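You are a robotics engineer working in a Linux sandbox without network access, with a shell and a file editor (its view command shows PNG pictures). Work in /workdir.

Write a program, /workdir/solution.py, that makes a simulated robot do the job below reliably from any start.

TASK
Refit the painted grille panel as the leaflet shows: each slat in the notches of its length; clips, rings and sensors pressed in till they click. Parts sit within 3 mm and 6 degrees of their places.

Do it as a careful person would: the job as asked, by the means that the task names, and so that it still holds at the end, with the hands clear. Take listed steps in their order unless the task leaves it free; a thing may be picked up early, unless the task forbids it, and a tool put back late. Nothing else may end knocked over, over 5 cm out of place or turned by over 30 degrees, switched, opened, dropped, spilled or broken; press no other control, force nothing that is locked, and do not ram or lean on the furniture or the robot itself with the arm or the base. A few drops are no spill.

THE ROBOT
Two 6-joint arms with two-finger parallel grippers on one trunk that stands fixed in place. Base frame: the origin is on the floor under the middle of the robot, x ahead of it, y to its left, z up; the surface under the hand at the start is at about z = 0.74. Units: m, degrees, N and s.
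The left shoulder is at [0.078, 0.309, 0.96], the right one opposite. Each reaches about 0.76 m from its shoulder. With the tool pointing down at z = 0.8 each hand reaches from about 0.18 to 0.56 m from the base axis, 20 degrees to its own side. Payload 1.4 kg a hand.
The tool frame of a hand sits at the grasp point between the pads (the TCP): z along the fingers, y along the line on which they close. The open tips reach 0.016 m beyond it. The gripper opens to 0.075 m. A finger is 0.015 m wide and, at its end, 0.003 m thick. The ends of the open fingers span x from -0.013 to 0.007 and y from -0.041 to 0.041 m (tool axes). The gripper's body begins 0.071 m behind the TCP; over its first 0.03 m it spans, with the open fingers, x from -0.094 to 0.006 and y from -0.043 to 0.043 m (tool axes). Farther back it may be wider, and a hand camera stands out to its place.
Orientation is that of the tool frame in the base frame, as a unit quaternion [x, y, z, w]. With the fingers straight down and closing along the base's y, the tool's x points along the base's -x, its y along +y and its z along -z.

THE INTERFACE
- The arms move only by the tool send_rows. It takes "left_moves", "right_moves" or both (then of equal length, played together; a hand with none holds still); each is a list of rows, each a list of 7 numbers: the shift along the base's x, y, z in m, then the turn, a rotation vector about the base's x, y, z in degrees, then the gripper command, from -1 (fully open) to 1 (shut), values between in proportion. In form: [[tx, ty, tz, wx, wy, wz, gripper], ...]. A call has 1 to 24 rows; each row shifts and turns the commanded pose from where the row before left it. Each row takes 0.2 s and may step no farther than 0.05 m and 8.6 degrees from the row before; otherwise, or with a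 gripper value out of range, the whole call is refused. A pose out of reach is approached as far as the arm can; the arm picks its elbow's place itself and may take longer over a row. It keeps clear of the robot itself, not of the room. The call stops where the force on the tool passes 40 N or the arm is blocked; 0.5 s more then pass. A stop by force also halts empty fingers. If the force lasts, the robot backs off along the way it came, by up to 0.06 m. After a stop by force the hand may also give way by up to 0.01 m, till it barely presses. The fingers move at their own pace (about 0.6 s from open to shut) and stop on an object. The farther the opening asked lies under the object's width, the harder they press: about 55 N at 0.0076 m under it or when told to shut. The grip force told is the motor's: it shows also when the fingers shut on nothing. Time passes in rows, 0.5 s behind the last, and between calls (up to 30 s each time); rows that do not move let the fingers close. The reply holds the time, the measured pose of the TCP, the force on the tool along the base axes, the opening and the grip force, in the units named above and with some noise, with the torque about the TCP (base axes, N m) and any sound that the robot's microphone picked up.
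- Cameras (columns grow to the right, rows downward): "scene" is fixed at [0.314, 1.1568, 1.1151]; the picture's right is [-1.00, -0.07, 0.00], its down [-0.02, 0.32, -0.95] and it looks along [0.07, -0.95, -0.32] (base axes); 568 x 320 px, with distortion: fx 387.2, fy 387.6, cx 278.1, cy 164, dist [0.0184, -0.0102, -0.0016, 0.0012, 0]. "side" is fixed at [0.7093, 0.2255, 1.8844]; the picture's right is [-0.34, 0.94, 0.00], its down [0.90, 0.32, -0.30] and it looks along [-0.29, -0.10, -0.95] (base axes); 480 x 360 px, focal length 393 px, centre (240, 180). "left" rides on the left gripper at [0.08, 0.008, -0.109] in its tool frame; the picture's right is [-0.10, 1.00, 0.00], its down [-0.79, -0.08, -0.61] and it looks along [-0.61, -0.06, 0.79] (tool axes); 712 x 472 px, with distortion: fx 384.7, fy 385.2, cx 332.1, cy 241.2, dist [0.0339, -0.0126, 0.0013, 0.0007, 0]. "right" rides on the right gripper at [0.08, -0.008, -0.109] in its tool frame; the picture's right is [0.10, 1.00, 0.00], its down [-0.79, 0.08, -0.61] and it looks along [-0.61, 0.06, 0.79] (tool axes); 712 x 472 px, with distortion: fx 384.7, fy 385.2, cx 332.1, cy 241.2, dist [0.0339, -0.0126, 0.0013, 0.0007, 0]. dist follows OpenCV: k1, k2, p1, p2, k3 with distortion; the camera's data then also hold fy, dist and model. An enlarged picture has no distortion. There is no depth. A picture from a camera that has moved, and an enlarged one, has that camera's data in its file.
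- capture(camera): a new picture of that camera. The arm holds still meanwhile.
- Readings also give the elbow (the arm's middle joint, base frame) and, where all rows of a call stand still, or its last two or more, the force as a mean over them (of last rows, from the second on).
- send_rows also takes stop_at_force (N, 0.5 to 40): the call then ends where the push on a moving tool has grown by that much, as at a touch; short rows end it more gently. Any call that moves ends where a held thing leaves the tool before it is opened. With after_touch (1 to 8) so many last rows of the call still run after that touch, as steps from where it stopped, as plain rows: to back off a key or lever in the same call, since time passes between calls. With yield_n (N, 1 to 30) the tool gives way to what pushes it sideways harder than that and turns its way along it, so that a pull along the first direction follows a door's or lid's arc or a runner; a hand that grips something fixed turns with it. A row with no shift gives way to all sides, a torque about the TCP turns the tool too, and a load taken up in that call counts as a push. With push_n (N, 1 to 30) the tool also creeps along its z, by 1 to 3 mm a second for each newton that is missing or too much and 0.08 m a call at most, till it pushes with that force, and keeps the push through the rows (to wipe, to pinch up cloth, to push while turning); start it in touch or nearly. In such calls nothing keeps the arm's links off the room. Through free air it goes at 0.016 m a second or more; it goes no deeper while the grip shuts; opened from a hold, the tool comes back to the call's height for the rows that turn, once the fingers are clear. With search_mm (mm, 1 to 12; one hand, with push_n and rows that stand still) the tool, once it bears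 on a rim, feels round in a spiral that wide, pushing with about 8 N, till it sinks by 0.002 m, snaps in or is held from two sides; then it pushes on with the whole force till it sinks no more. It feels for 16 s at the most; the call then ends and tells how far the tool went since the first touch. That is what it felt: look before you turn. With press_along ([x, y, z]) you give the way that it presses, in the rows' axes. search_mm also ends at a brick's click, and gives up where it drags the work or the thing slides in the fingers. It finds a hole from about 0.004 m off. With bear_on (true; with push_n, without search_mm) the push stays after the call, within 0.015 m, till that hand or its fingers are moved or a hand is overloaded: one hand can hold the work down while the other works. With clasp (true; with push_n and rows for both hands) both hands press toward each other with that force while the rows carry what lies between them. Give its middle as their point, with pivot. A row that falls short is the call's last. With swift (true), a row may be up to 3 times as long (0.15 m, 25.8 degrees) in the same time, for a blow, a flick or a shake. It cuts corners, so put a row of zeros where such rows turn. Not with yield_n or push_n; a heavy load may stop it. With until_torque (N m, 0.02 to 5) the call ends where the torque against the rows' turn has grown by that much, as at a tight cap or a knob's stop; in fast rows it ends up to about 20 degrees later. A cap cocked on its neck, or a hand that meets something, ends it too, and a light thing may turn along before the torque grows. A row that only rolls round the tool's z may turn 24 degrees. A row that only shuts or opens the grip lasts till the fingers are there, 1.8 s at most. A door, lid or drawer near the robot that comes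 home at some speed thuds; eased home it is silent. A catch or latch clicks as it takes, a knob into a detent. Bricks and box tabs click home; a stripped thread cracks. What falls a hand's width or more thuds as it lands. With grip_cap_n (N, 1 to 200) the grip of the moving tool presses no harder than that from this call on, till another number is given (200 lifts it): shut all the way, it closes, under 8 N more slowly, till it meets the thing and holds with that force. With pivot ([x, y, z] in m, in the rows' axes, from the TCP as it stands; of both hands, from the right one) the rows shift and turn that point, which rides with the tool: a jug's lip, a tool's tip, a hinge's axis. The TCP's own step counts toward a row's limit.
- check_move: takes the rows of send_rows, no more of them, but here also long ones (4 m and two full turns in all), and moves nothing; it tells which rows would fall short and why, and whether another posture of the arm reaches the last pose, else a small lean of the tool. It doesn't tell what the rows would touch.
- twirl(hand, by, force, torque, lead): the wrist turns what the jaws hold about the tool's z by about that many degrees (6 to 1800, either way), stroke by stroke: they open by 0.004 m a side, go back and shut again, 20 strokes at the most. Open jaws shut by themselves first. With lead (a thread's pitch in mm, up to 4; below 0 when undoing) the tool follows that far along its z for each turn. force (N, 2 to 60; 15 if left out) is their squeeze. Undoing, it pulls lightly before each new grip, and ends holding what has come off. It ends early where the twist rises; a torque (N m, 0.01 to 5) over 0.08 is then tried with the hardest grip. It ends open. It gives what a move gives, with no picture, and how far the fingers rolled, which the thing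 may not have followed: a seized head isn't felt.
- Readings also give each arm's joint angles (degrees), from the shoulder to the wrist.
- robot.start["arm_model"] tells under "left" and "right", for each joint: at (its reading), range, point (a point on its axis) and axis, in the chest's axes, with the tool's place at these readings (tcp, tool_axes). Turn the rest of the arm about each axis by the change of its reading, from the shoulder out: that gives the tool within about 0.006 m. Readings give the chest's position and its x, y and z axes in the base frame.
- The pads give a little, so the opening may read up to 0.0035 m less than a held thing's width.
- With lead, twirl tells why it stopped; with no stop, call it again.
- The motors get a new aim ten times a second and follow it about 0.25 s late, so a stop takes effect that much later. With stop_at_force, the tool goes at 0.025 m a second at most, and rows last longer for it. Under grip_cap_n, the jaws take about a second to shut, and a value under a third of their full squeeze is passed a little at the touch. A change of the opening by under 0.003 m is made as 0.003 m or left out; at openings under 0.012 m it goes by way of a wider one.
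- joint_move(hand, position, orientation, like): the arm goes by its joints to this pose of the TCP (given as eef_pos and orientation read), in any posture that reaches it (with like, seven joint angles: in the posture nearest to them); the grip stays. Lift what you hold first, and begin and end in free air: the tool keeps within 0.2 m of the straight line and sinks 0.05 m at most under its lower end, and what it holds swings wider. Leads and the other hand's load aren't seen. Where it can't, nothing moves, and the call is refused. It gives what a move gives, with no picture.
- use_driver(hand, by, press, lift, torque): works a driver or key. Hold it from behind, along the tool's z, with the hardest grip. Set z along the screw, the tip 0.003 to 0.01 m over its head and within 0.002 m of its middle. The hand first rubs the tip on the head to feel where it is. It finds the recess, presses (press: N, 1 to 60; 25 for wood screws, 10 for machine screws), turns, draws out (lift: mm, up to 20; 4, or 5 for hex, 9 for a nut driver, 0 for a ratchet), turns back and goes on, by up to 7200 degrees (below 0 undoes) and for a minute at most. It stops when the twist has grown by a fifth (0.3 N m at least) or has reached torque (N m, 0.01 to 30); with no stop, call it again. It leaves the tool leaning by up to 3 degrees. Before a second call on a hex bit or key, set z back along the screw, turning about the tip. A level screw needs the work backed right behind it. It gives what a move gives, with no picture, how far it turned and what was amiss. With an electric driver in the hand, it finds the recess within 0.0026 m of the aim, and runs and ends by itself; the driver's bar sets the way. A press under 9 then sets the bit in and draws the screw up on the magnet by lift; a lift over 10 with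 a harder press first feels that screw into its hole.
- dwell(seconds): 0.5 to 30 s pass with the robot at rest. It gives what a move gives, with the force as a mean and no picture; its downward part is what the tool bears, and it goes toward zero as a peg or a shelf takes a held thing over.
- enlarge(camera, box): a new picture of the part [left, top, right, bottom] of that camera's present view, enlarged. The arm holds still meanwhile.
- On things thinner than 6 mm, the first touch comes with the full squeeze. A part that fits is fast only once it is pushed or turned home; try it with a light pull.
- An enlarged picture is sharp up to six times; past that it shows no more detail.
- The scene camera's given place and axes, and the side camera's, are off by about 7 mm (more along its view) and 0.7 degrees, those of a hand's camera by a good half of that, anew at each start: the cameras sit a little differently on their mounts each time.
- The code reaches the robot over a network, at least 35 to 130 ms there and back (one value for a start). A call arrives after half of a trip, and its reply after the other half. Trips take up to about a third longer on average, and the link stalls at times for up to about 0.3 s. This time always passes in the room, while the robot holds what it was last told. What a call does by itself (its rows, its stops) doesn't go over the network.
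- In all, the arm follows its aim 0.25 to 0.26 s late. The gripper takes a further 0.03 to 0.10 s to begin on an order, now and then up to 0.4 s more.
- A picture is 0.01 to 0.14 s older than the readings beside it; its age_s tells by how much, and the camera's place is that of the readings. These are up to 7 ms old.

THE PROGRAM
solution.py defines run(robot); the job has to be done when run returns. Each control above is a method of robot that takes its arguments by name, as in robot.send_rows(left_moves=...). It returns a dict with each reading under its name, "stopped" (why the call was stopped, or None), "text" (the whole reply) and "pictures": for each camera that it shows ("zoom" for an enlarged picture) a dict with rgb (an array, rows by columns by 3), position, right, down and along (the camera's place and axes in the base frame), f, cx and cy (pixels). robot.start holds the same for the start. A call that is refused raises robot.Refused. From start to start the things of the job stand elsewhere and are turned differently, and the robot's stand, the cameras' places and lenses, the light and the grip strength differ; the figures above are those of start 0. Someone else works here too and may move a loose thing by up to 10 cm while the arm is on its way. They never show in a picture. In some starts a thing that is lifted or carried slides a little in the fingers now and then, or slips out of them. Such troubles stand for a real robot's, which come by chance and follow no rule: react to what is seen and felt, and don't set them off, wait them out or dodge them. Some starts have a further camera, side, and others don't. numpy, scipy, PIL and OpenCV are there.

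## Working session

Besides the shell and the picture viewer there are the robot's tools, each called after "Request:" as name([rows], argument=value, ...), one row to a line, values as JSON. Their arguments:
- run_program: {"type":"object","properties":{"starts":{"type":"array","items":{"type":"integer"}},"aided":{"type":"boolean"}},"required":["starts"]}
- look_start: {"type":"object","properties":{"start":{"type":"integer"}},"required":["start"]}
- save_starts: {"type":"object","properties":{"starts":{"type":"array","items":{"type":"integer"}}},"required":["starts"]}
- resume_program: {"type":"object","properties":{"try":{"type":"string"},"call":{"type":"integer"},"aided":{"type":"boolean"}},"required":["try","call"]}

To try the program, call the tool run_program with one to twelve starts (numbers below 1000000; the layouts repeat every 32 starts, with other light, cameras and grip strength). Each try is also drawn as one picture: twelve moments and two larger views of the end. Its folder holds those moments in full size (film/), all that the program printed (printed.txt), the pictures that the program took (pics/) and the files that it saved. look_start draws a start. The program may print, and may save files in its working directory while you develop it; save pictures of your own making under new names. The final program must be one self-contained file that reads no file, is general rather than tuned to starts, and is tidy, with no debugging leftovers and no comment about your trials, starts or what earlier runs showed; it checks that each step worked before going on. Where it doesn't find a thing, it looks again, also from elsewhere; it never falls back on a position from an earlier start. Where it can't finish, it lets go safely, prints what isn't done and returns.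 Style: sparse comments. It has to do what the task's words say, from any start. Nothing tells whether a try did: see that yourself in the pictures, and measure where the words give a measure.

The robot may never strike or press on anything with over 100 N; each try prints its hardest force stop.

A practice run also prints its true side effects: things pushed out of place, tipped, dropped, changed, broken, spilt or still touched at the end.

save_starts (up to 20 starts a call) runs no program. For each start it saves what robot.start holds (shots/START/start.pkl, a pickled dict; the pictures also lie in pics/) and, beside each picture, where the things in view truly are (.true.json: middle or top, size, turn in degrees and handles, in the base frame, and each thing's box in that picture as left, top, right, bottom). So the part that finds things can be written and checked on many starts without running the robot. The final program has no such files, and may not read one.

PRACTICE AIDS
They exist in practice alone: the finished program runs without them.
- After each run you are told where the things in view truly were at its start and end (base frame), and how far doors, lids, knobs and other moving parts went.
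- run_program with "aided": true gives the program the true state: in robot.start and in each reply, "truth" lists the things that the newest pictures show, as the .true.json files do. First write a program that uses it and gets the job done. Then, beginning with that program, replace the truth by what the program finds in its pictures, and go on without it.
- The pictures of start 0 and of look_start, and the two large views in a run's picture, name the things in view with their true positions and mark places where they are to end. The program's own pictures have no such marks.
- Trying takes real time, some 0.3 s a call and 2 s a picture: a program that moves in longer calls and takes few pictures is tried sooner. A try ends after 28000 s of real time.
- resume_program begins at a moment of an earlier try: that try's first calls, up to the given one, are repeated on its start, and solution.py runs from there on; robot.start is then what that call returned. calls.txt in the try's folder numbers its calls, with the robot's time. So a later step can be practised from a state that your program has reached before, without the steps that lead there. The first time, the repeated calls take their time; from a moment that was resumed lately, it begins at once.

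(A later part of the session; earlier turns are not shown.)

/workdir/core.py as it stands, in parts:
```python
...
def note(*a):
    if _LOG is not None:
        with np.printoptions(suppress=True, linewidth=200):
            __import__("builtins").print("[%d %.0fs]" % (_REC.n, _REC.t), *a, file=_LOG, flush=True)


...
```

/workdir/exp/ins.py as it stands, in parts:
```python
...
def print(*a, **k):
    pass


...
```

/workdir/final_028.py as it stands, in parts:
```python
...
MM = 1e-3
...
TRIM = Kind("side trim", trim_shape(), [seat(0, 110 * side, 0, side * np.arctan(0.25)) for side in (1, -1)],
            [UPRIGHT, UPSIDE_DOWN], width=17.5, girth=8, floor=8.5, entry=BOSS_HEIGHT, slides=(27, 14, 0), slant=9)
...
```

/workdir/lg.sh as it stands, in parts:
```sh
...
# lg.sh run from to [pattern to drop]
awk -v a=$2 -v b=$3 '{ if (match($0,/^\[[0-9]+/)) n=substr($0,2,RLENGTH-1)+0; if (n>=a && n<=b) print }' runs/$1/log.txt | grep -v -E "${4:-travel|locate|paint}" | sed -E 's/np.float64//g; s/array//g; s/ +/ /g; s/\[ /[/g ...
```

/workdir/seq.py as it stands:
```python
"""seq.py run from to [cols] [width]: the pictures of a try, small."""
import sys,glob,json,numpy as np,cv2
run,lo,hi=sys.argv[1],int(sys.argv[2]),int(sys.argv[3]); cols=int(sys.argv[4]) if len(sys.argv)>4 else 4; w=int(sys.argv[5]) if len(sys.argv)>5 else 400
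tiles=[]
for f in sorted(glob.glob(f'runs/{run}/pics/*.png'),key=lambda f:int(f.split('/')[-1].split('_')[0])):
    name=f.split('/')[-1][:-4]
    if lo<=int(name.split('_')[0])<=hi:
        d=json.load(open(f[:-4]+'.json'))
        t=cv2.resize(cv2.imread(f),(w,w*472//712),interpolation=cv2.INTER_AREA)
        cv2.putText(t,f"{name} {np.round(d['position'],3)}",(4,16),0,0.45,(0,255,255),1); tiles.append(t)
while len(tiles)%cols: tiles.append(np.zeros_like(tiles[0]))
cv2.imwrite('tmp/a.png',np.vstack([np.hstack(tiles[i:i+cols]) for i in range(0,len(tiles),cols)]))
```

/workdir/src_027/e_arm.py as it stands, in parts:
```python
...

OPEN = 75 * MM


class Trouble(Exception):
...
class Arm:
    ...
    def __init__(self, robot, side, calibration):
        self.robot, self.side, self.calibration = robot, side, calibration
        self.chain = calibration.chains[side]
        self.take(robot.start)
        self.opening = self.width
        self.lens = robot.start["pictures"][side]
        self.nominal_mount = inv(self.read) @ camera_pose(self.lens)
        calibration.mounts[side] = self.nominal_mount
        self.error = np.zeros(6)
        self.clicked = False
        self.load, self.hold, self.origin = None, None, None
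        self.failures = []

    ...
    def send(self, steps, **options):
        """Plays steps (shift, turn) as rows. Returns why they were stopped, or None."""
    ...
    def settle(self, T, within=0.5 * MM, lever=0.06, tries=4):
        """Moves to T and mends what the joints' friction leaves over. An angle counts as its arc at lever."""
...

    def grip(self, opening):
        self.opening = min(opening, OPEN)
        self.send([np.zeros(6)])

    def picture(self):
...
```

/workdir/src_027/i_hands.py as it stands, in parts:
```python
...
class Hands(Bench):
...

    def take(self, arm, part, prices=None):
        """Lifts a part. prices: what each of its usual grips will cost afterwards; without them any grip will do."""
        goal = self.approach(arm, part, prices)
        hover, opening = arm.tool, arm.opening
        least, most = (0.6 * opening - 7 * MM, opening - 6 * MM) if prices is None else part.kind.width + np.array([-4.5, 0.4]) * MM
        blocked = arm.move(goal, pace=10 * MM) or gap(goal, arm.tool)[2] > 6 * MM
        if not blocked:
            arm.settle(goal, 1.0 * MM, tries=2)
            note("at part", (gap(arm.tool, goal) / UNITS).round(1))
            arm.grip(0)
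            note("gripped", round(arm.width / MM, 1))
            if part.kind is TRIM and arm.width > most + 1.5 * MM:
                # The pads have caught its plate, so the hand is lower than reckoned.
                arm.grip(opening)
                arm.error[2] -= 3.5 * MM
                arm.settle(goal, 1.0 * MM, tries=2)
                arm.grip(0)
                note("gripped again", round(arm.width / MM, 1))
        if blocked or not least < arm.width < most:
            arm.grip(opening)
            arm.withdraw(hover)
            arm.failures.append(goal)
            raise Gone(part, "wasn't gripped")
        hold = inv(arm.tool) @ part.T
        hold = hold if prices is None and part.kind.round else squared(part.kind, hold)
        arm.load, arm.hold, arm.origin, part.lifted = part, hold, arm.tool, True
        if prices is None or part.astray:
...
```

```bash
cd /workdir && cat > solution.py <<'EOF'
def run(robot):
    print(robot.start.get("stopped"), [l for l in robot.start["text"].splitlines() if any(w in l for w in ("stop", "force", "heard", "eef", "width"))])
EOF
sed -n '330,420p' src/i_hands.py; python3 seq.py 028_start333 170 262; ls runs/028_start333/pics | grep png | awk -F_ '$1>=170 && $1<=270' | tr '\n' ' '
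```

```text
        arm.grip(arm.width + 8.5 * MM)
        arm.withdraw(way_out(arm.tool, part.corners[:, 2].max() + 14 * MM))

    def free_places(self, part, rest, turns):
        """Poses on the table, among the parts' first places and in so many turns of 30 degrees, with room round the part."""
        relief = self.relief(part)
        room = cv2.distanceTransform((relief.maps[0] == 0).astype(np.uint8), cv2.DIST_L2, 3) * MM
        points, places = grid(span(0.4, 0.02), span(0.6, 0.02)), []
        for T in spin(30 * DEG * np.arange(turns)) @ rest:
            outlines = points[:, None] + apply(T, part.shape.points)[:, :2]
            inside = (outlines @ self.table[:, :2].T + self.table[:, 2]).max((1, 2)) < 0
            clear = inside * room[tuple(((outlines - relief.LOW) / MM).astype(int).T)].min(0)
            enough = np.clip(0.7 * clear.max(), 12 * MM, (32 if part.kind.round else 18) * MM)
            places += [shift(x, y, TABLE) @ T for x, y in thinned(points[clear > enough], 24)]
        return np.reshape(places, (-1, 4, 4))

    def room_for(self, arm, part, hold, T):
        """The tool's pose for laying a part on a free place, with the same side up as at T."""
        poses = self.free_places(part, part.kind.grounded(pose(T[:3, :3])), 12) @ inv(hold)
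        cost = berth(arm, raised(poses, 3 * MM), part.kind.width + 14 * MM, self.relief(part)) + np.abs(arm.reach(poses) - 0.36) / (40 * MM)
        if not np.isfinite(cost).any():
            raise Trouble(f"there is no room for a {part.kind.name}")
        return poses[cost.argmin()]

    def hand_over(self, giver, taker):
        """Passes the held part to the other hand, in a grip with which that can lay it down the right way up."""
        part = giver.load
        cost, meet, grip = meeting(giver, taker, self.relief(part))
        note("meeting", round(cost, 1))
        if np.isinf(cost):
            giver.failures.append(giver.origin)
            raise Trouble(f"a {part.kind.name} can't be turned over")
        origin = self.room_for(taker, part, inv(grip), UPRIGHT)
        self.travel(giver, meet)
        giver.failures.append(meet)
        self.parked.discard(taker.side)
        self.follow(taker, part.T @ grip @ shift(0, 0, -BACK_OFF), min(part.kind.width + 24 * MM, OPEN))
        for distance, doubt in ((50 * MM, 1), (28 * MM, 0.4)):
            taker.move(part.T @ grip @ shift(0, 0, -distance), pace=15 * MM)
            view = taker.look()
            cov = np.diag([6 * MM * doubt] * 3 + [4 * DEG * doubt] * 3) ** 2
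            fit = pin_down([view], part.shape, part.T, cov, part.middle, [(hand_shape(giver.width), giver.tool)], 0.9)
            note("offered", round(fit.score, 2), fit.count, (gap(part.T, fit.T) / UNITS).round(1))
            keep("hold%d" % _REC.n, (pack(view), part.kind.name, fit.T, part.T))
            part.T = fit.T if fit.score > 0.45 else part.T
        if not taker.move(part.T @ grip, pace=10 * MM):
            taker.settle(part.T @ grip, 1.0 * MM, tries=2)
            taker.grip(0)
            note("taken over", round(taker.width / MM, 1))
        if not abs(taker.width - part.kind.width) < 5 * MM:
            taker.grip(part.kind.width + 24 * MM)
            taker.move(taker.tool @ shift(0, 0, -BACK_OFF), pace=15 * MM)
            raise Trouble(f"a {part.kind.name} wasn't taken over")
        giver.load = None
        taker.load, taker.hold, taker.origin = part, squared(part.kind, inv(taker.tool) @ part.T), origin
        giver.grip(giver.width + 16 * MM)
        giver.move(giver.tool @ shift(0, 0, -BACK_OFF / 2), pace=10 * MM)
        taker.move(taker.tool @ shift(0, 0, -BACK_OFF))

    def put_back(self, arm):
        """Lays the held part down where it was taken, or on the free place that was chosen for it."""
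        part = arm.load
        self.travel(arm, raised(arm.origin, 30 * MM))
        sunk = max(TABLE - apply(arm.origin @ arm.hold, part.shape.hull)[:, 2].min(), 0)
        arm.move(raised(arm.origin, sunk + 4 * MM), pace=8 * MM)
        arm.move(raised(arm.origin, sunk), pace=2 * MM)
        self.let_go(arm)
        raise Gone(part, "was put back")

    def lay_down(self, arm, place):
        part = arm.load
        target = self.present(arm, place, lambda target: raised(target, 20 * MM), dip=30 * part.kind.round)
        target = raised(target, TABLE - apply(target, part.shape.hull)[:, 2].min())
        arm.move(raised(target, 3 * MM) @ inv(arm.hold), pace=8 * MM)
        arm.move(raised(target, -1 * MM) @ inv(arm.hold), pace=2 * MM)
        note("  laid down", (gap(target, part.T) / UNITS).round(1), arm.force)
        self.let_go(arm)
        part.T, part.astray = place, False

    def sits(self, part, views):
        """Whether the views show the part in its seat, rather than on the rim or elsewhere."""
        kind, others = part.kind, self.others(part)
        sigma = (MM, MM, 2 * MM, 2 * DEG, 2 * DEG, DEG) if kind.round else (0.6 * MM, 0.6 * MM, MM, 0.5 * DEG, 0.3 * DEG, 0.3 * DEG)
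        seated = refine(views, part.shape, part.T, scatter(part.T, sigma), None, others)
        sigma = (2 * MM, 2 * MM, 5 * MM, 5 * DEG, 5 * DEG, DEG) if kind.round else (2 * MM, 2 * MM, 4 * MM, 0.5 * DEG, 2 * DEG, 0.8 * DEG)
        free = pin_down(views, part.shape, part.T, scatter(part.T, sigma), part.middle, others)
        best = free if free.score > seated.score + 0.06 else seated
        like = np.mean([likeness(view, part.shape, best.T, others)[0] for view in views])
        note("SITS", kind.name, [(round(f.score, 2), f.count, round(kind.apart(f.T, part.T) / MM, 1)) for f in (seated, free)], round(like, 2), [v.located for v in views])
        keep("seat%d" % _REC.n, (pack(views[-1]), kind.name, best.T, part.T, [pack(v) for v in views[:-1]], [(p.kind.name, p.T) for p in self.parts if p is not part]))
        tell(self, part)  # dev
170_right.png 176_right.png 178_right.png 192_right.png 194_right.png 198_left.png 204_left.png 207_left.png 220_left.png 222_left.png 225_right.png 228_right.png 236_right.png 238_right.png 250_right.png 252_right.png 256_left.png 264_left.png 267_left.png 
```

Request:
resume_program(try="028_start333", call=211)

```text
start 333: the program ran to its end; ended at 432 s after 0 calls; force stops 1, the hardest at 62 N; side effects: none; picture: runs/033_start333/film.png
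truly, at the start (base frame, m): shortest slat middle [0.252, 0.043, 0.751], turned -92.0 degrees; short slat middle [0.217, 0.272, 0.751], turned -95.0 degrees; long slat middle [0.189, 0.03, 0.751], turned -87.0 degrees; longest slat middle [0.538, 0.246, 0.751], turned 80.0 degrees; side trim middle [0.399, 0.564, 0.748], turned 13.0 degrees; fog light middle [0.172, 0.552, 0.757], turned 56.0 degrees; side trim middle [0.321, -0.167, 0.748], turned -70.0 degrees; fog light middle [0.567, -0.139, 0.757], turned 4.0 degrees; fog light ring middle [0.49, 0.444, 0.747], turned -42.0 degrees; fog light ring middle [0.338, -0.312, 0.747], turned -130.0 degrees; parking sensor middle [0.264, 0.412, 0.753], turned 18.0 degrees; parking sensor middle [0.244, 0.558, 0.753], turned 122.0 degrees; push clip middle [0.503, -0.048, 0.749], turned -105.0 degrees; push clip middle [0.463, -0.355, 0.749], turned 159.0 degrees; push clip middle [0.539, -0.206, 0.749], turned 126.0 degrees; push clip middle [0.428, -0.297, 0.749], turned 161.0 degrees
truly, at the end (base frame, m): shortest slat middle [0.342, 0.149, 0.771], turned -89.0 degrees; short slat middle [0.367, 0.148, 0.771], turned 90.0 degrees; long slat middle [0.393, 0.15, 0.771], turned -89.0 degrees; longest slat middle [0.419, 0.15, 0.771], turned -89.0 degrees; side trim middle [0.379, 0.259, 0.778], turned -75.0 degrees; fog light middle [0.172, 0.552, 0.757], turned 56.0 degrees; side trim middle [0.382, 0.04, 0.778], turned -103.0 degrees; fog light middle [0.567, -0.139, 0.757], turned 4.0 degrees; fog light ring middle [0.49, 0.444, 0.747], turned -42.0 degrees; fog light ring middle [0.338, -0.312, 0.747], turned -130.0 degrees; parking sensor middle [0.264, 0.412, 0.753], turned 18.0 degrees; parking sensor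 middle [0.244, 0.558, 0.753], turned 122.0 degrees; push clip middle [0.503, -0.048, 0.749], turned -105.0 degrees; push clip middle [0.463, -0.355, 0.749], turned 159.0 degrees; push clip middle [0.539, -0.206, 0.749], turned 126.0 degrees; push clip middle [0.428, -0.297, 0.749], turned 161.0 degrees
None ['left_eef_pos: [0.1892, 0.4835, 0.9794]', 'left_contact_force: [1.2, 0.7, 0.0]', 'left_gripper_width: 0.0', 'left_grip_force: 43.7', 'right_eef_pos: [0.3543, 0.0068, 0.9026]', 'right_contact_force: [-3.1, -3.9, -0.6]', 'right_gripper_width: 0.0', 'right_grip_force: 43.7', 'stops so far: 1, the hardest at 62 N']
```

Request:
resume_program(try="028_start333", call=190)

```text
start 333: the program ran to its end; ended at 391 s after 0 calls; force stops 1, the hardest at 62 N; side effects: none; picture: runs/034_start333/film.png
truly, at the start (base frame, m): shortest slat middle [0.252, 0.043, 0.751], turned -92.0 degrees; short slat middle [0.217, 0.272, 0.751], turned -95.0 degrees; long slat middle [0.189, 0.03, 0.751], turned -87.0 degrees; longest slat middle [0.538, 0.246, 0.751], turned 80.0 degrees; side trim middle [0.399, 0.564, 0.748], turned 13.0 degrees; fog light middle [0.172, 0.552, 0.757], turned 56.0 degrees; side trim middle [0.321, -0.167, 0.748], turned -70.0 degrees; fog light middle [0.567, -0.139, 0.757], turned 4.0 degrees; fog light ring middle [0.49, 0.444, 0.747], turned -42.0 degrees; fog light ring middle [0.338, -0.312, 0.747], turned -130.0 degrees; parking sensor middle [0.264, 0.412, 0.753], turned 18.0 degrees; parking sensor middle [0.244, 0.558, 0.753], turned 122.0 degrees; push clip middle [0.503, -0.048, 0.749], turned -105.0 degrees; push clip middle [0.463, -0.355, 0.749], turned 159.0 degrees; push clip middle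 [0.539, -0.206, 0.749], turned 126.0 degrees; push clip middle [0.428, -0.297, 0.749], turned 161.0 degrees
truly, at the end (base frame, m): shortest slat middle [0.342, 0.149, 0.771], turned -89.0 degrees; short slat middle [0.367, 0.148, 0.771], turned 91.0 degrees; long slat middle [0.393, 0.15, 0.771], turned -89.0 degrees; longest slat middle [0.419, 0.15, 0.771], turned -89.0 degrees; side trim middle [0.379, 0.259, 0.778], turned -75.0 degrees; fog light middle [0.172, 0.552, 0.757], turned 56.0 degrees; side trim middle [0.321, -0.167, 0.748], turned -70.0 degrees; fog light middle [0.567, -0.139, 0.757], turned 4.0 degrees; fog light ring middle [0.49, 0.444, 0.747], turned -42.0 degrees; fog light ring middle [0.338, -0.312, 0.747], turned -130.0 degrees; parking sensor middle [0.264, 0.412, 0.753], turned 18.0 degrees; parking sensor middle [0.244, 0.558, 0.753], turned 122.0 degrees; push clip middle [0.503, -0.048, 0.749], turned -105.0 degrees; push clip middle [0.463, -0.355, 0.749], turned 159.0 degrees; push clip middle [0.539, -0.206, 0.749], turned 126.0 degrees; push clip middle [0.428, -0.297, 0.749], turned 161.0 degrees
None ['left_eef_pos: [0.1891, 0.4834, 0.979]', 'left_contact_force: [1.2, 0.8, -0.4]', 'left_gripper_width: 0.0', 'left_grip_force: 43.7', 'right_eef_pos: [0.2936, -0.1817, 0.8248]', 'right_contact_force: [0.4, -0.7, -1.1]', 'right_gripper_width: 0.029', 'right_grip_force: 0.0', 'stops so far: 1, the hardest at 62 N']
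```

```bash
cd /workdir && cat seq.py | head -20; grep -n "def travel" -A42 src/g_bench.py
```

```text
"""seq.py run from to [cols] [width]: the pictures of a try, small."""
import sys,glob,json,numpy as np,cv2
run,lo,hi=sys.argv[1],int(sys.argv[2]),int(sys.argv[3]); cols=int(sys.argv[4]) if len(sys.argv)>4 else 4; w=int(sys.argv[5]) if len(sys.argv)>5 else 400
tiles=[]
for f in sorted(glob.glob(f'runs/{run}/pics/*.png'),key=lambda f:int(f.split('/')[-1].split('_')[0])):
    name=f.split('/')[-1][:-4]
    if lo<=int(name.split('_')[0])<=hi:
        d=json.load(open(f[:-4]+'.json'))
        t=cv2.resize(cv2.imread(f),(w,w*472//712),interpolation=cv2.INTER_AREA)
        cv2.putText(t,f"{name} {np.round(d['position'],3)}",(4,16),0,0.45,(0,255,255),1); tiles.append(t)
while len(tiles)%cols: tiles.append(np.zeros_like(tiles[0]))
cv2.imwrite('tmp/a.png',np.vstack([np.hstack(tiles[i:i+cols]) for i in range(0,len(tiles),cols)]))
47:    def travel(self, arm, goal, opening=0.0):
48-        for other in self.arms:
49-            if other is not arm:
50-                self.park(other)
51-        self.parked.discard(arm.side)
52-        self.follow(arm, goal, opening)
53-
54-    def follow(self, arm, goal, opening=0.0):
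55-        relief = self.relief(arm.load)
56-        depth = relief.depth(arm.tool[None], self.outline_of(arm), 2)[0]
57-        if depth > -3 * MM:
58-            arm.withdraw(raised(arm.tool, depth + 12 * MM))
59-        if arm.load is None:
60-            arm.opening = opening
61-        for _ in range(3):
62-            legs = route(arm, goal, self.outline_of(arm), relief)
63-            if legs is None:
64-                break
65-            stopped = arm.send(arm.steps(legs))
66-            arm.error = np.zeros(6)
67-            miss = gap(arm.tool, goal)
68-            note("travel", arm.side, (goal[:3, 3] / MM).round(), "miss", (miss[:3] / MM).round(1), (miss[3:] / DEG).round(1), stopped)
69-            if norm(miss[:3]) < 15 * MM and norm(miss[3:]) < 6 * DEG:
70-                return
71-            note("SHORT", stopped)
72-            if stopped not in (None, "out of reach"):
73-                arm.move(raised(arm.tool, 30 * MM))
74-        arm.failures.append(goal)
75-        raise Trouble("the hand finds no clear way")
76-
77-    def park(self, arm):
78-        if arm.side not in self.parked:
79-            outward = np.sign(arm.chain.base[1])
80-            self.follow(arm, self.calibration.tool(arm.side, np.array([55 * outward, -5, 95, 85, 0, 0]) * DEG))
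81-            self.parked.add(arm.side)
82-
83-    def look(self, arm):
84-        view = arm.look()
85-        if arm.load is not None:
86-            arm.load.T = arm.tool @ arm.hold
87-        view.located = self.locate(arm, view)
88-        self.greys[arm.side] += filter(None, [view.table_grey()])
89-        view.grey = np.median(self.greys[arm.side][-9:] or [view.grey])
```

Request:
resume_program(try="028_start333", call=175)

```text
start 333: the program ran to its end; ended at 347 s after 0 calls; force stops 1, the hardest at 62 N; side effects: wg trim is still touched; picture: runs/035_start333/film.png
truly, at the start (base frame, m): shortest slat middle [0.252, 0.043, 0.751], turned -92.0 degrees; short slat middle [0.217, 0.272, 0.751], turned -95.0 degrees; long slat middle [0.189, 0.03, 0.751], turned -87.0 degrees; longest slat middle [0.538, 0.246, 0.751], turned 80.0 degrees; side trim middle [0.399, 0.564, 0.748], turned 13.0 degrees; fog light middle [0.172, 0.552, 0.757], turned 56.0 degrees; side trim middle [0.321, -0.167, 0.748], turned -70.0 degrees; fog light middle [0.567, -0.139, 0.757], turned 4.0 degrees; fog light ring middle [0.49, 0.444, 0.747], turned -42.0 degrees; fog light ring middle [0.338, -0.312, 0.747], turned -130.0 degrees; parking sensor middle [0.264, 0.412, 0.753], turned 18.0 degrees; parking sensor middle [0.244, 0.558, 0.753], turned 122.0 degrees; push clip middle [0.503, -0.048, 0.749], turned -105.0 degrees; push clip middle [0.463, -0.355, 0.749], turned 159.0 degrees; push clip middle [0.539, -0.206, 0.749], turned 126.0 degrees; push clip middle [0.428, -0.297, 0.749], turned 161.0 degrees
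truly, at the end (base frame, m): shortest slat middle [0.342, 0.149, 0.771], turned -89.0 degrees; short slat middle [0.367, 0.15, 0.771], turned 91.0 degrees; long slat middle [0.393, 0.15, 0.771], turned -89.0 degrees; longest slat middle [0.419, 0.15, 0.771], turned -89.0 degrees; side trim middle [0.373, 0.258, 0.795], turned -76.0 degrees; fog light middle [0.172, 0.552, 0.757], turned 56.0 degrees; side trim middle [0.321, -0.167, 0.748], turned -70.0 degrees; fog light middle [0.567, -0.139, 0.757], turned 4.0 degrees; fog light ring middle [0.49, 0.444, 0.747], turned -42.0 degrees; fog light ring middle [0.338, -0.312, 0.747], turned -130.0 degrees; parking sensor middle [0.264, 0.412, 0.753], turned 18.0 degrees; parking sensor middle [0.244, 0.558, 0.753], turned 122.0 degrees; push clip middle [0.503, -0.048, 0.749], turned -105.0 degrees; push clip middle [0.463, -0.355, 0.749], turned 159.0 degrees; push clip middle [0.539, -0.206, 0.749], turned 126.0 degrees; push clip middle [0.428, -0.297, 0.749], turned 161.0 degrees
None ['left_eef_pos: [0.3429, 0.2501, 0.8053]', 'left_contact_force: [2.4, 0.4, -0.8]', 'left_gripper_width: 0.017', 'left_grip_force: 56.9', 'right_eef_pos: [0.1905, -0.4868, 0.9795]', 'right_contact_force: [0.2, -0.6, 0.1]', 'right_gripper_width: 0.0', 'right_grip_force: 39.7', 'stops so far: 1, the hardest at 62 N']
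```

```bash
cd /workdir && python3 seq.py 028_start333 192 228 4 400
```

```text
(no output)
```

View /workdir/tmp/a.png

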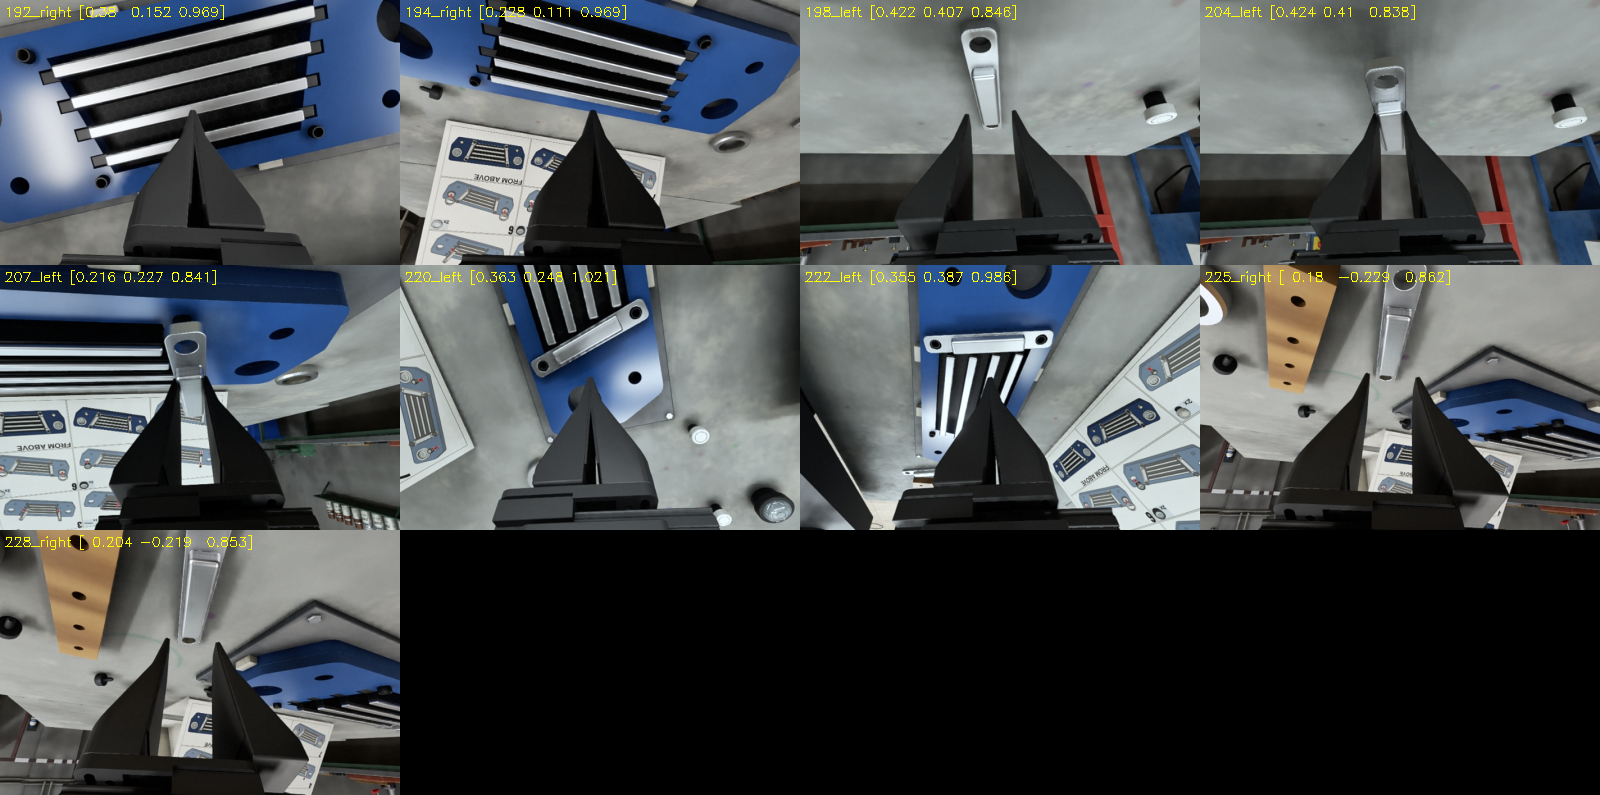

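Request:
resume_program(try="028_start333", call=167)

```text
start 333: the program ran to its end; ended at 337 s after 0 calls; force stops 0; side effects: none; picture: runs/036_start333/film.png
truly, at the start (base frame, m): shortest slat middle [0.252, 0.043, 0.751], turned -92.0 degrees; short slat middle [0.217, 0.272, 0.751], turned -95.0 degrees; long slat middle [0.189, 0.03, 0.751], turned -87.0 degrees; longest slat middle [0.538, 0.246, 0.751], turned 80.0 degrees; side trim middle [0.399, 0.564, 0.748], turned 13.0 degrees; fog light middle [0.172, 0.552, 0.757], turned 56.0 degrees; side trim middle [0.321, -0.167, 0.748], turned -70.0 degrees; fog light middle [0.567, -0.139, 0.757], turned 4.0 degrees; fog light ring middle [0.49, 0.444, 0.747], turned -42.0 degrees; fog light ring middle [0.338, -0.312, 0.747], turned -130.0 degrees; parking sensor middle [0.264, 0.412, 0.753], turned 18.0 degrees; parking sensor middle [0.244, 0.558, 0.753], turned 122.0 degrees; push clip middle [0.503, -0.048, 0.749], turned -105.0 degrees; push clip middle [0.463, -0.355, 0.749], turned 159.0 degrees; push clip middle [0.539, -0.206, 0.749], turned 126.0 degrees; push clip middle [0.428, -0.297, 0.749], turned 161.0 degrees
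truly, at the end (base frame, m): shortest slat middle [0.342, 0.149, 0.771], turned -89.0 degrees; short slat middle [0.367, 0.15, 0.771], turned 91.0 degrees; long slat middle [0.393, 0.15, 0.771], turned -89.0 degrees; longest slat middle [0.419, 0.15, 0.771], turned -89.0 degrees; side trim middle [0.399, 0.564, 0.748], turned 13.0 degrees; fog light middle [0.172, 0.552, 0.757], turned 56.0 degrees; fog light middle [0.567, -0.139, 0.757], turned 4.0 degrees; fog light ring middle [0.49, 0.444, 0.747], turned -42.0 degrees; fog light ring middle [0.338, -0.312, 0.747], turned -130.0 degrees; parking sensor middle [0.264, 0.412, 0.753], turned 18.0 degrees; parking sensor middle [0.244, 0.558, 0.753], turned 122.0 degrees; push clip middle [0.503, -0.048, 0.749], turned -105.0 degrees; push clip middle [0.463, -0.355, 0.749], turned 159.0 degrees; push clip middle [0.539, -0.206, 0.749], turned 126.0 degrees; push clip middle [0.428, -0.297, 0.749], turned 161.0 degrees; grille panel middle [0.38, 0.149, 0.762], turned -89.0 degrees
None ['left_eef_pos: [0.4053, 0.5342, 0.764]', 'left_contact_force: [1.1, 0.6, 0.6]', 'left_gripper_width: 0.029', 'left_grip_force: 0.0', 'right_eef_pos: [0.1905, -0.4867, 0.9795]', 'right_contact_force: [0.7, -1.3, 0.3]', 'right_gripper_width: 0.0', 'right_grip_force: 39.7']
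```

Request:
resume_program(try="028_start333", call=168)

```text
start 333: the program ran to its end; ended at 338 s after 0 calls; force stops 1, the hardest at 62 N; side effects: wg trim is still touched; picture: runs/037_start333/film.png
truly, at the start (base frame, m): shortest slat middle [0.252, 0.043, 0.751], turned -92.0 degrees; short slat middle [0.217, 0.272, 0.751], turned -95.0 degrees; long slat middle [0.189, 0.03, 0.751], turned -87.0 degrees; longest slat middle [0.538, 0.246, 0.751], turned 80.0 degrees; side trim middle [0.399, 0.564, 0.748], turned 13.0 degrees; fog light middle [0.172, 0.552, 0.757], turned 56.0 degrees; side trim middle [0.321, -0.167, 0.748], turned -70.0 degrees; fog light middle [0.567, -0.139, 0.757], turned 4.0 degrees; fog light ring middle [0.49, 0.444, 0.747], turned -42.0 degrees; fog light ring middle [0.338, -0.312, 0.747], turned -130.0 degrees; parking sensor middle [0.264, 0.412, 0.753], turned 18.0 degrees; parking sensor middle [0.244, 0.558, 0.753], turned 122.0 degrees; push clip middle [0.503, -0.048, 0.749], turned -105.0 degrees; push clip middle [0.463, -0.355, 0.749], turned 159.0 degrees; push clip middle [0.539, -0.206, 0.749], turned 126.0 degrees; push clip middle [0.428, -0.297, 0.749], turned 161.0 degrees
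truly, at the end (base frame, m): shortest slat middle [0.342, 0.149, 0.771], turned -89.0 degrees; short slat middle [0.367, 0.15, 0.771], turned 91.0 degrees; long slat middle [0.393, 0.15, 0.771], turned -89.0 degrees; longest slat middle [0.419, 0.15, 0.771], turned -89.0 degrees; side trim middle [0.4, 0.566, 0.75], turned 13.0 degrees; fog light middle [0.172, 0.552, 0.757], turned 56.0 degrees; side trim middle [0.321, -0.167, 0.748], turned -70.0 degrees; fog light middle [0.567, -0.139, 0.757], turned 4.0 degrees; fog light ring middle [0.49, 0.444, 0.747], turned -42.0 degrees; fog light ring middle [0.338, -0.312, 0.747], turned -130.0 degrees; parking sensor middle [0.264, 0.412, 0.753], turned 18.0 degrees; parking sensor middle [0.244, 0.558, 0.753], turned 122.0 degrees; push clip middle [0.503, -0.048, 0.749], turned -105.0 degrees; push clip middle [0.463, -0.355, 0.749], turned 159.0 degrees; push clip middle [0.539, -0.206, 0.749], turned 126.0 degrees; push clip middle [0.428, -0.297, 0.749], turned 161.0 degrees
stopped in row 1 (left hand): the force on the tool passed its limit at 62 N (the readings are from after the stop); the commanded pose is now the measured one ['left_eef_pos: [0.4058, 0.5359, 0.7668]', 'left_contact_force: [-1.1, -0.4, 0.9]', 'left_mean force: [-1.84, -1.51, 4.9]', 'left_gripper_width: 0.0172', 'left_grip_force: 56.9', 'right_eef_pos: [0.1905, -0.487, 0.9795]', 'right_contact_force: [-0.5, 0.1, -0.9]', 'right_mean force: [0.37, -0.65, -0.42]', 'right_gripper_width: 0.0', 'right_grip_force: 39.8', 'stops so far: 1, the hardest at 62 N', 'stopped in row 1 (left hand): the force on the tool passed its limit at 62 N (the readings are from after the stop); the commanded pose is now the measured one']
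```

```bash
cd /workdir && grep -n "def grips" -A50 src/h_grasp.py | head -90; W=220 ./lg.sh 029_start333 150 260 | grep -n -i -A8 "take left side trim" | head -40
```

```text
22:def grips(kind):
23-    """Ways to hold a part: the tool's poses in its frame, and what each costs. The steep ones suit a part that isn't upright."""
24-    tilts = np.r_[np.arange(-54, 61, 3), -144, -132, -90, -72, 72, 90, 108, 120, 129, 135, 141, 147, 156] if kind.round else np.arange(-36, 55, 6)
25-    tilt, slide = grid(tilts * DEG, kind.slides).T
26-    G = shift(-slide, 0, kind.floor) @ pinches(tilt)
27-    steep = np.abs(tilt) > 65 * DEG
28-    G[steep, :3, 3] = kind.girth * UP - G[steep, :3, :3] @ PADS
29-    return G, ((np.abs(tilt) - steep * np.pi / 2) / (40 * DEG)) ** 2 + np.abs(slide - kind.slides[0]) / (40 * MM) + 2.5 * (tilt < -25 * DEG)
30-
31-
32-def stances(kind, T, G, leans=(0,), twists=(0,)):
33-    """Tool poses that hold a part at T in each way G: from all its like sides, leaning and twisted by these degrees."""
34-    if kind.round and np.abs(T[..., 2, 2]).min() > 0.9:
35-        sides, leans, twists = np.arange(36) * 10, (0,), (0,)
36-    else:
37-        sides = (0, 180)
38-        T = T @ spin(np.arctan2(T[..., 2, 1], T[..., 2, 0])) if kind.round else T
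39-    side, lean, twist = grid(sides, leans, twists).T * DEG
40-    poses = T[..., None, None, :, :] @ spin(side) @ G[:, None]
41-    if lean.any() or twist.any():
42-        pads = shift(*np.moveaxis(apply(poses, PADS), -1, 0))
43-        level = pads @ spin(np.arctan2(poses[..., 1, 1], poses[..., 0, 1]))
44-        poses = level @ spin(twist) @ turn(1, lean) @ inv(level) @ poses
45-    return poses, np.abs(lean) / (5 * DEG) + np.abs(twist) / (6 * DEG)
46-
47-
48-def berth(arm, poses, opening, relief):
49-    """What it costs to have the hand at these poses; infinite where it can't be."""
50-    flat, points = poses.reshape(-1, 4, 4), hand_points(opening, arm.mount[:3, 3])
51-    cost = strain(arm, flat)
52-    for level, price in ((0, np.inf), (1, 4.0), (2, 1.0), (3, 0.2)):
53-        open_ = np.isfinite(cost)
54-        cost[open_] += np.where(relief.depth(flat[open_], points, level) > -0.8 * MM, price, 0)
55-    open_ = np.isfinite(cost)
56-    cost[open_] += 0.3 * strain(arm, shift(0, 0, 35 * MM) @ flat[open_])
57-    return (cost + misgivings(arm, flat)).reshape(poses.shape[:-2])
58-
59-
60-def best_of(cost, *others):
61-    """The least cost along the last axis, and what goes with it."""
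62-    k = tuple(np.indices(cost.shape[:-1])) + (cost.argmin(-1),)
63-    return cost[k], *(other[k] for other in others)
64-
65-
66-def takings(arm, kind, T, G, relief, loose=True):
67-    """For a part at T and each way G: the cost, pose and opening at which the arm takes it best."""
68-    ways = [(6, span((8 if kind in (CLIP, SENSOR) else 32) * loose, 8), (0,))]
69-    if loose and not kind.round:
70-        ways.append((13, span(24, 12), (-45, -30, -15, 15, 30, 45)))
71-    options = []
72-    for margin, leans, twists in ways:
35:[214 414s] take left side trim cost 2.0 tilt (30, 0, 103) miss [216.9 45.3 -185.1 24.8 -3.0 45.2]
36-[218 425s] spot side trim 0.87 (0.87, 1.0, 136) moved [0.6 3.9 -0.2] False
37:[218 425s] take left side trim cost 2.0 tilt (31, 0, 103) miss [-0.3 5.4 -2.9 1.0 -0.2 0.2]
38-[223 430s] at part [0.6 0.2 1.2 -0.4 0.0 -0.]
39-[224 431s] gripped 20.5
40-[227 434s] gripped again 16.6
41-[229 435s] hold 0.71 65 [1.5 0.1 0.2 0.2 0.2 0.4] width 16.6 False
42-[229 435s] put 0.2 (30, 0, 14)
43-[229 435s] present miss [-66.5 -283.6 22.4 8.4 -5.0 -88.]
44-[232 442s] hold 0.68 65 [0.1 0.0 -0.0 -0.0 -0.1 -0.1] width 16.6 True
45-[232 442s] present miss [1.3 -2.8 -4.2 0.2 -0.4 0.3]
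```

```bash
cd /workdir; cp final_028.py solution.py; grep -H -B3 "passed its limit" runs/0*/log.txt | grep -v SHORT | sed -E 's/np.float64//g; s/ +/ /g; s/\(the readings.*//' | grep -E "limit" | cut -c1-150 | tail -30; echo; echo trims-gripped; grep -h -c "gripped again" runs/02[2-9]*/log.txt | paste -sd+ | bc; grep -l "gripped again" runs/02[2-9]*/log.txt; grep -n "TRIM" src/b_shapes.py src/f_plan.py | head; grep -n "def trim_shape" -A16 src/b_shapes.py
```

```text
runs/013_start2/log.txt:[249 417s] press 8 {'search_mm': 4} ['the left tool went since the first touch: [-0.0001, 0.0002, -0.0022]', 'heard: snap', 's
runs/014_start3207/log.txt:[411 819s] stopped stopped in row 15 (left hand): the force on the tool passed its limit at 42 N 
runs/014_start3209/log.txt:[183 328s] stopped stopped in row 1 (right hand): the force on the tool passed its limit at 40 N 
runs/014_start3209/log.txt:[272 491s] stopped stopped in row 18 (left hand): the force on the tool passed its limit at 42 N 
runs/014_start3209/log.txt:[280 499s] stopped stopped in row 9 (left hand): the force on the tool passed its limit at 41 N 
runs/014_start3209/log.txt:[288 506s] stopped stopped in row 8 (left hand): the force on the tool passed its limit at 40 N 
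runs/014_start3209/log.txt:[560 960s] stopped stopped in row 8 (right hand): the force on the tool passed its limit at 41 N 
runs/014_start5/log.txt:[164 286s] stopped stopped in row 6 (left hand): the force on the tool passed its limit at 40 N 
runs/015_start10/log.txt:[572 1174s] stopped stopped in row 1 (left hand): the force on the tool passed its limit at 40 N 
runs/018_start71/log.txt:[417 676s] stopped stopped in row 9 (right hand): the force on the tool passed its limit at 56 N 
runs/018_start71/log.txt:[417 676s] travel right [ 35. -259. 17.] miss [ 34.5 -40.4 -17.6] [-15.6 28.2 0.8] stopped in row 9 (right hand): the force o
runs/019_start100/log.txt:[213 416s] stopped stopped in row 1 (left hand): the force on the tool passed its limit at 40 N 
runs/020_start3201/log.txt:[296 632s] stopped stopped in row 1 (left hand): the force on the tool passed its limit at 43 N 
runs/020_start3201/log.txt:[312 654s] stopped stopped in row 1 (left hand): the force on the tool passed its limit at 42 N 
runs/020_start3201/log.txt:[1427 3148s] stopped stopped in row 1 (left hand): the force on the tool passed its limit at 43 N 
runs/020_start3201/log.txt:[1561 3389s] stopped stopped in row 8 (left hand): the force on the tool passed its limit at 43 N 
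runs/020_start3201/log.txt:[1561 3389s] travel left [ 19. -176. 40.] miss [ 35.9 -25. 6. ] [ -5.7 -10.7 -1.2] stopped in row 8 (left hand): the force 
runs/020_start3201/log.txt:[1646 3489s] stopped stopped in row 6 (left hand): the force on the tool passed its limit at 46 N 
runs/020_start3201/log.txt:[1646 3489s] travel left [ 18. -176. 43.] miss [ 25.8 -15.9 -1. ] [-4.2 -7.2 -0.6] stopped in row 6 (left hand): the force 
runs/020_start3201/log.txt:[1941 3839s] stopped stopped in row 6 (left hand): the force on the tool passed its limit at 43 N 
runs/020_start3201/log.txt:[1941 3839s] travel left [ 15. -174. 43.] miss [ 22. -16.8 6.8] [-4.9 -6.7 -0.4] stopped in row 6 (left hand): the force on
runs/020_start3201/log.txt:[1947 3846s] stopped stopped in row 7 (left hand): the force on the tool passed its limit at 47 N 
runs/020_start3201/log.txt:[2091 4028s] stopped stopped in row 7 (left hand): the force on the tool passed its limit at 44 N 
runs/020_start3201/log.txt:[2091 4028s] travel left [ 18. -173. 42.] miss [ 30.5 -24.6 7.2] [-5.3 -9.8 -1.6] stopped in row 7 (left hand): the force o
runs/020_start3201/log.txt:[2288 4246s] stopped stopped in row 5 (left hand): the force on the tool passed its limit at 44 N 
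runs/020_start3201/log.txt:[2288 4246s] travel left [ 15. -178. 43.] miss [ 17.8 -19.8 -1.9] [-5.3 -4.5 0.1] stopped in row 5 (left hand): the force o
runs/020_start3204/log.txt:[602 1212s] stopped stopped in row 1 (left hand): the force on the tool passed its limit at 45 N 
runs/026_start30/log.txt:[303 514s] stopped stopped in row 4 (right hand): the force on the tool passed its limit at 40 N 

trims-gripped
runs/022_start161/log.txt
runs/022_start162/log.txt
runs/022_start163/log.txt
runs/022_start168/log.txt
runs/022_start172/log.txt
runs/022_start173/log.txt
runs/027_start321/log.txt
runs/027_start322/log.txt
runs/027_start326/log.txt
runs/027_start329/log.txt
runs/029_start333/log.txt
src/b_shapes.py:329:TRIM = Kind("side trim", trim_shape(), [seat(0, 110 * side, 0, side * np.arctan(0.25)) for side in (1, -1)],
src/b_shapes.py:341:FAMILIES = [SLATS, [TRIM], [CLIP], [FOG], [RING], [SENSOR]]
143:def trim_shape():
144-    s = Shape()
145-    s.prism([(x * a, y * b) for x in (1, -1) for y in (1, -1) for a, b in ((71, 7.4), (67.4, 11))], 0, 6, CHROME)
146-    for side in (1, -1):
147-        for z in (0, 6):
148-            s.line((-65, side * 11, z), (65, side * 11, z), 6)
149-            s.line((side * 71, -5, z), (side * 71, 5, z), 3)
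150-            s.circle(6.6, z, 16, (side * 58.75, 0))
151-    for k, (x, y) in enumerate(((1, 1), (-1, 1), (-1, -1), (1, -1))):
152-        s.circle(6, 6, 2, (x * 65, y * 5), (k * np.pi / 2, (k + 1) * np.pi / 2))
153-    s.bar((-40, 40), (-8.75, 8.75), (6, 16), CHROME, 8, 2.0, skip=[-UP])
154-    return s.done()
155-
156-
157-def turned_shape(profile, tones, rims, flanks):
158-    """A body of revolution from (radius, height) pairs."""
159-    s = Shape()bash: bc: command not found
```

```bash
cd /workdir && sed -n '325,341p' src/b_shapes.py; cat > solution.py <<'EOF'
def run(robot):
    def show(name, r):
        print(name, r["time"], r["stopped"], r["left_eef_pos"], r["left_contact_force"], r["left_gripper_width"], r["left_grip_force"])
    z = [0.0] * 6
    show("soft", robot.send_rows(left_moves=[z + [1.0]], grip_cap_n=15))
    show("open", robot.send_rows(left_moves=[z + [0.227]]))
    show("up", robot.send_rows(left_moves=[[0, 0, 0.0035, 0, 0, 0, 0.227]]))
    show("soft", robot.send_rows(left_moves=[z + [1.0]], grip_cap_n=15))
    show("full", robot.send_rows(left_moves=[z + [1.0]], grip_cap_n=200))
    show("lift", robot.send_rows(left_moves=[[0, 0, 0.008, 0, 0, 0, 1.0]] * 3))
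EOF
```

```text
UPRIGHT, UPSIDE_DOWN, ON_SIDE, LYING, PROPPED = np.eye(4), turn(0, np.pi), turn(0, np.pi / 2), turn(1, np.pi / 2), turn(1, 77 * DEG)
SLATS = [Kind(name + " slat", slat_shape(110 + x / 4), [seat(x, 0, -NOTCH_DEPTH, np.pi / 2)], [UPRIGHT, ON_SIDE],
              width=10, girth=11, floor=7, entry=NOTCH_DEPTH, slides=np.array([48, 60, 72]) + x / 4, slant=4.5)
         for name, x in zip(("shortest", "short", "long", "longest"), NOTCH_X)]
TRIM = Kind("side trim", trim_shape(), [seat(0, 110 * side, 0, side * np.arctan(0.25)) for side in (1, -1)],
            [UPRIGHT, UPSIDE_DOWN], width=17.5, girth=8, floor=8.5, entry=BOSS_HEIGHT, slides=(27, 14, 0), slant=9)
CLIP = Kind("push clip", clip_shape(), [seat(x, y, -6.5) for x, y in BOSSES], [LYING, UPSIDE_DOWN],
            width=19, girth=19, floor=13.8, entry=12.5, clicks=True)
IN_BLOCK = shift(0, 0, BLOCK_HEIGHT * MM - CLIP.foot(UPRIGHT))
CLIP.rests.append(IN_BLOCK)
FOG = Kind("fog light", fog_shape(), [seat(x, y, -16) for x, y in FOG_HOLES], [UPRIGHT, PROPPED, UPSIDE_DOWN],
           width=48, girth=21, floor=17.5, entry=16)
RING = Kind("fog light ring", ring_shape(), [seat(x, y, 0) for x, y in FOG_HOLES], [UPRIGHT, UPSIDE_DOWN],
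            width=58, girth=6.5, floor=2.5, entry=10, clicks=True)
SENSOR = Kind("parking sensor", sensor_shape(), [seat(x, y, -16) for x, y in SENSOR_HOLES], [UPRIGHT, PROPPED, UPSIDE_DOWN],
              width=22, girth=21, floor=17.5, entry=16, clicks=True)
FAMILIES = [SLATS, [TRIM], [CLIP], [FOG], [RING], [SENSOR]]
```

Request:
resume_program(try="028_start333", call=167)

```text
start 333: the program ran to its end; ended at 344 s after 6 calls; force stops 0; side effects: wg trim is still touched; picture: runs/038_start333/film.png
truly, at the start (base frame, m): shortest slat middle [0.252, 0.043, 0.751], turned -92.0 degrees; short slat middle [0.217, 0.272, 0.751], turned -95.0 degrees; long slat middle [0.189, 0.03, 0.751], turned -87.0 degrees; longest slat middle [0.538, 0.246, 0.751], turned 80.0 degrees; side trim middle [0.399, 0.564, 0.748], turned 13.0 degrees; fog light middle [0.172, 0.552, 0.757], turned 56.0 degrees; side trim middle [0.321, -0.167, 0.748], turned -70.0 degrees; fog light middle [0.567, -0.139, 0.757], turned 4.0 degrees; fog light ring middle [0.49, 0.444, 0.747], turned -42.0 degrees; fog light ring middle [0.338, -0.312, 0.747], turned -130.0 degrees; parking sensor middle [0.264, 0.412, 0.753], turned 18.0 degrees; parking sensor middle [0.244, 0.558, 0.753], turned 122.0 degrees; push clip middle [0.503, -0.048, 0.749], turned -105.0 degrees; push clip middle [0.463, -0.355, 0.749], turned 159.0 degrees; push clip middle [0.539, -0.206, 0.749], turned 126.0 degrees; push clip middle [0.428, -0.297, 0.749], turned 161.0 degrees
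truly, at the end (base frame, m): shortest slat middle [0.342, 0.149, 0.771], turned -89.0 degrees; short slat middle [0.367, 0.15, 0.771], turned 91.0 degrees; long slat middle [0.393, 0.15, 0.771], turned -89.0 degrees; longest slat middle [0.419, 0.15, 0.771], turned -89.0 degrees; side trim middle [0.399, 0.563, 0.771], turned 13.0 degrees; fog light middle [0.172, 0.552, 0.757], turned 56.0 degrees; side trim middle [0.321, -0.167, 0.748], turned -70.0 degrees; fog light middle [0.567, -0.139, 0.757], turned 4.0 degrees; fog light ring middle [0.49, 0.444, 0.747], turned -42.0 degrees; fog light ring middle [0.338, -0.312, 0.747], turned -130.0 degrees; parking sensor middle [0.264, 0.412, 0.753], turned 18.0 degrees; parking sensor middle [0.244, 0.558, 0.753], turned 122.0 degrees; push clip middle [0.503, -0.048, 0.749], turned -105.0 degrees; push clip middle [0.463, -0.355, 0.749], turned 159.0 degrees; push clip middle [0.539, -0.206, 0.749], turned 126.0 degrees; push clip middle [0.428, -0.297, 0.749], turned 161.0 degrees
soft 338.2 None [0.4048, 0.5342, 0.7638] [1.1, 0.4, -0.3] 0.0211 15.5
open 339.2 None [0.4049, 0.5342, 0.7638] [0.1, 0.6, 0.9] 0.029 0.0
up 340.0 None [0.4049, 0.5327, 0.7658] [-0.6, 0.1, -1.0] 0.029 0.1
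soft 341.9 None [0.4048, 0.5332, 0.7667] [-0.4, -1.0, -0.6] 0.0172 14.3
full 343.2 None [0.4047, 0.5333, 0.7667] [-0.4, -0.4, 0.1] 0.0168 50.6
lift 344.4 None [0.4054, 0.5325, 0.7905] [-0.7, 0.1, -1.0] 0.0168 50.1
```

```bash
cd /workdir && rm -rf src_028 && cp -r src src_028 && python3 - <<'EOF'
import re
def sub(path, old, new):
    s = open(path).read()
    assert s.count(old) == 1, (path, old, s.count(old))
    open(path, "w").write(s.replace(old, new))
sub("src/e_arm.py", '''    def grip(self, opening):
        self.opening = min(opening, OPEN)
        self.send([np.zeros(6)])
''', '''    def grip(self, opening, squeeze=FULL_SQUEEZE):
        options = {} if squeeze == self.squeeze else {"grip_cap_n": squeeze}
        self.opening, self.squeeze = min(opening, OPEN), squeeze
        self.send([np.zeros(6)], **options)
''')
sub("src/e_arm.py", "OPEN = 75 * MM\n", "OPEN = 75 * MM\nFULL_SQUEEZE = 200\n")
sub("src/e_arm.py", "        self.opening = self.width\n", "        self.opening, self.squeeze = self.width, FULL_SQUEEZE\n")
sub("src/i_hands.py", '''            arm.grip(0)
            note("gripped", round(arm.width / MM, 1))
            if part.kind is TRIM and arm.width > most + 1.5 * MM:
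                # The pads have caught its plate, so the hand is lower than reckoned.
                arm.grip(opening)
                arm.error[2] -= 3.5 * MM
                arm.settle(goal, 1.0 * MM, tries=2)
                arm.grip(0)
                note("gripped again", round(arm.width / MM, 1))
''', '''            if part.kind is TRIM:
                self.feel_for_ridge(arm, goal, most + 1.5 * MM)
            arm.grip(0)
            note("gripped", round(arm.width / MM, 1))
''')
sub("src/i_hands.py", '''    def take(self, arm, part, prices=None):
''', '''    def feel_for_ridge(self, arm, goal, widest):
        """Shuts gently on a trim. If the pads meet its plate, where they would wedge, the hand is lower than reckoned."""
        opening = arm.opening
        for _ in range(2):
            arm.grip(0, squeeze=15)
            note("felt", round(arm.width / MM, 1))
            if arm.width < widest:
                break
            arm.grip(opening)
            arm.error[2] -= 3.5 * MM
            arm.settle(goal, 1.0 * MM, tries=2)

    def take(self, arm, part, prices=None):
''')
EOF
python3 build.py final && python3 unused.py && diff final_028.py solution.py; cp solution.py final_039.py; python3 -c "import ast;ast.parse(open('solution.py').read())"
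```

```text
unused ['run']
attrs set()
undefined set()
2494 lines; longest 169 over 140: 19
1232a1233
> FULL_SQUEEZE = 200
1254c1255
<         self.opening = self.width
---
>         self.opening, self.squeeze = self.width, FULL_SQUEEZE
1348,1350c1349,1352
<     def grip(self, opening):
<         self.opening = min(opening, OPEN)
<         self.send([np.zeros(6)])
---
>     def grip(self, opening, squeeze=FULL_SQUEEZE):
>         options = {} if squeeze == self.squeeze else {"grip_cap_n": squeeze}
>         self.opening, self.squeeze = min(opening, OPEN), squeeze
>         self.send([np.zeros(6)], **options)
2008a2011,2021
>     def feel_for_ridge(self, arm, goal, widest):
>         """Shuts gently on a trim. If the pads meet its plate, where they would wedge, the hand is lower than reckoned."""
>         opening = arm.opening
>         for _ in range(2):
>             arm.grip(0, squeeze=15)
>             if arm.width < widest:
>                 break
>             arm.grip(opening)
>             arm.error[2] -= 3.5 * MM
>             arm.settle(goal, 1.0 * MM, tries=2)
> 
2016a2030,2031
>             if part.kind is TRIM:
>                 self.feel_for_ridge(arm, goal, most + 1.5 * MM)
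2018,2023d2032
<             if part.kind is TRIM and arm.width > most + 1.5 * MM:
<                 # The pads have caught its plate, so the hand is lower than reckoned.
<                 arm.grip(opening)
<                 arm.error[2] -= 3.5 * MM
<                 arm.settle(goal, 1.0 * MM, tries=2)
<                 arm.grip(0)
```

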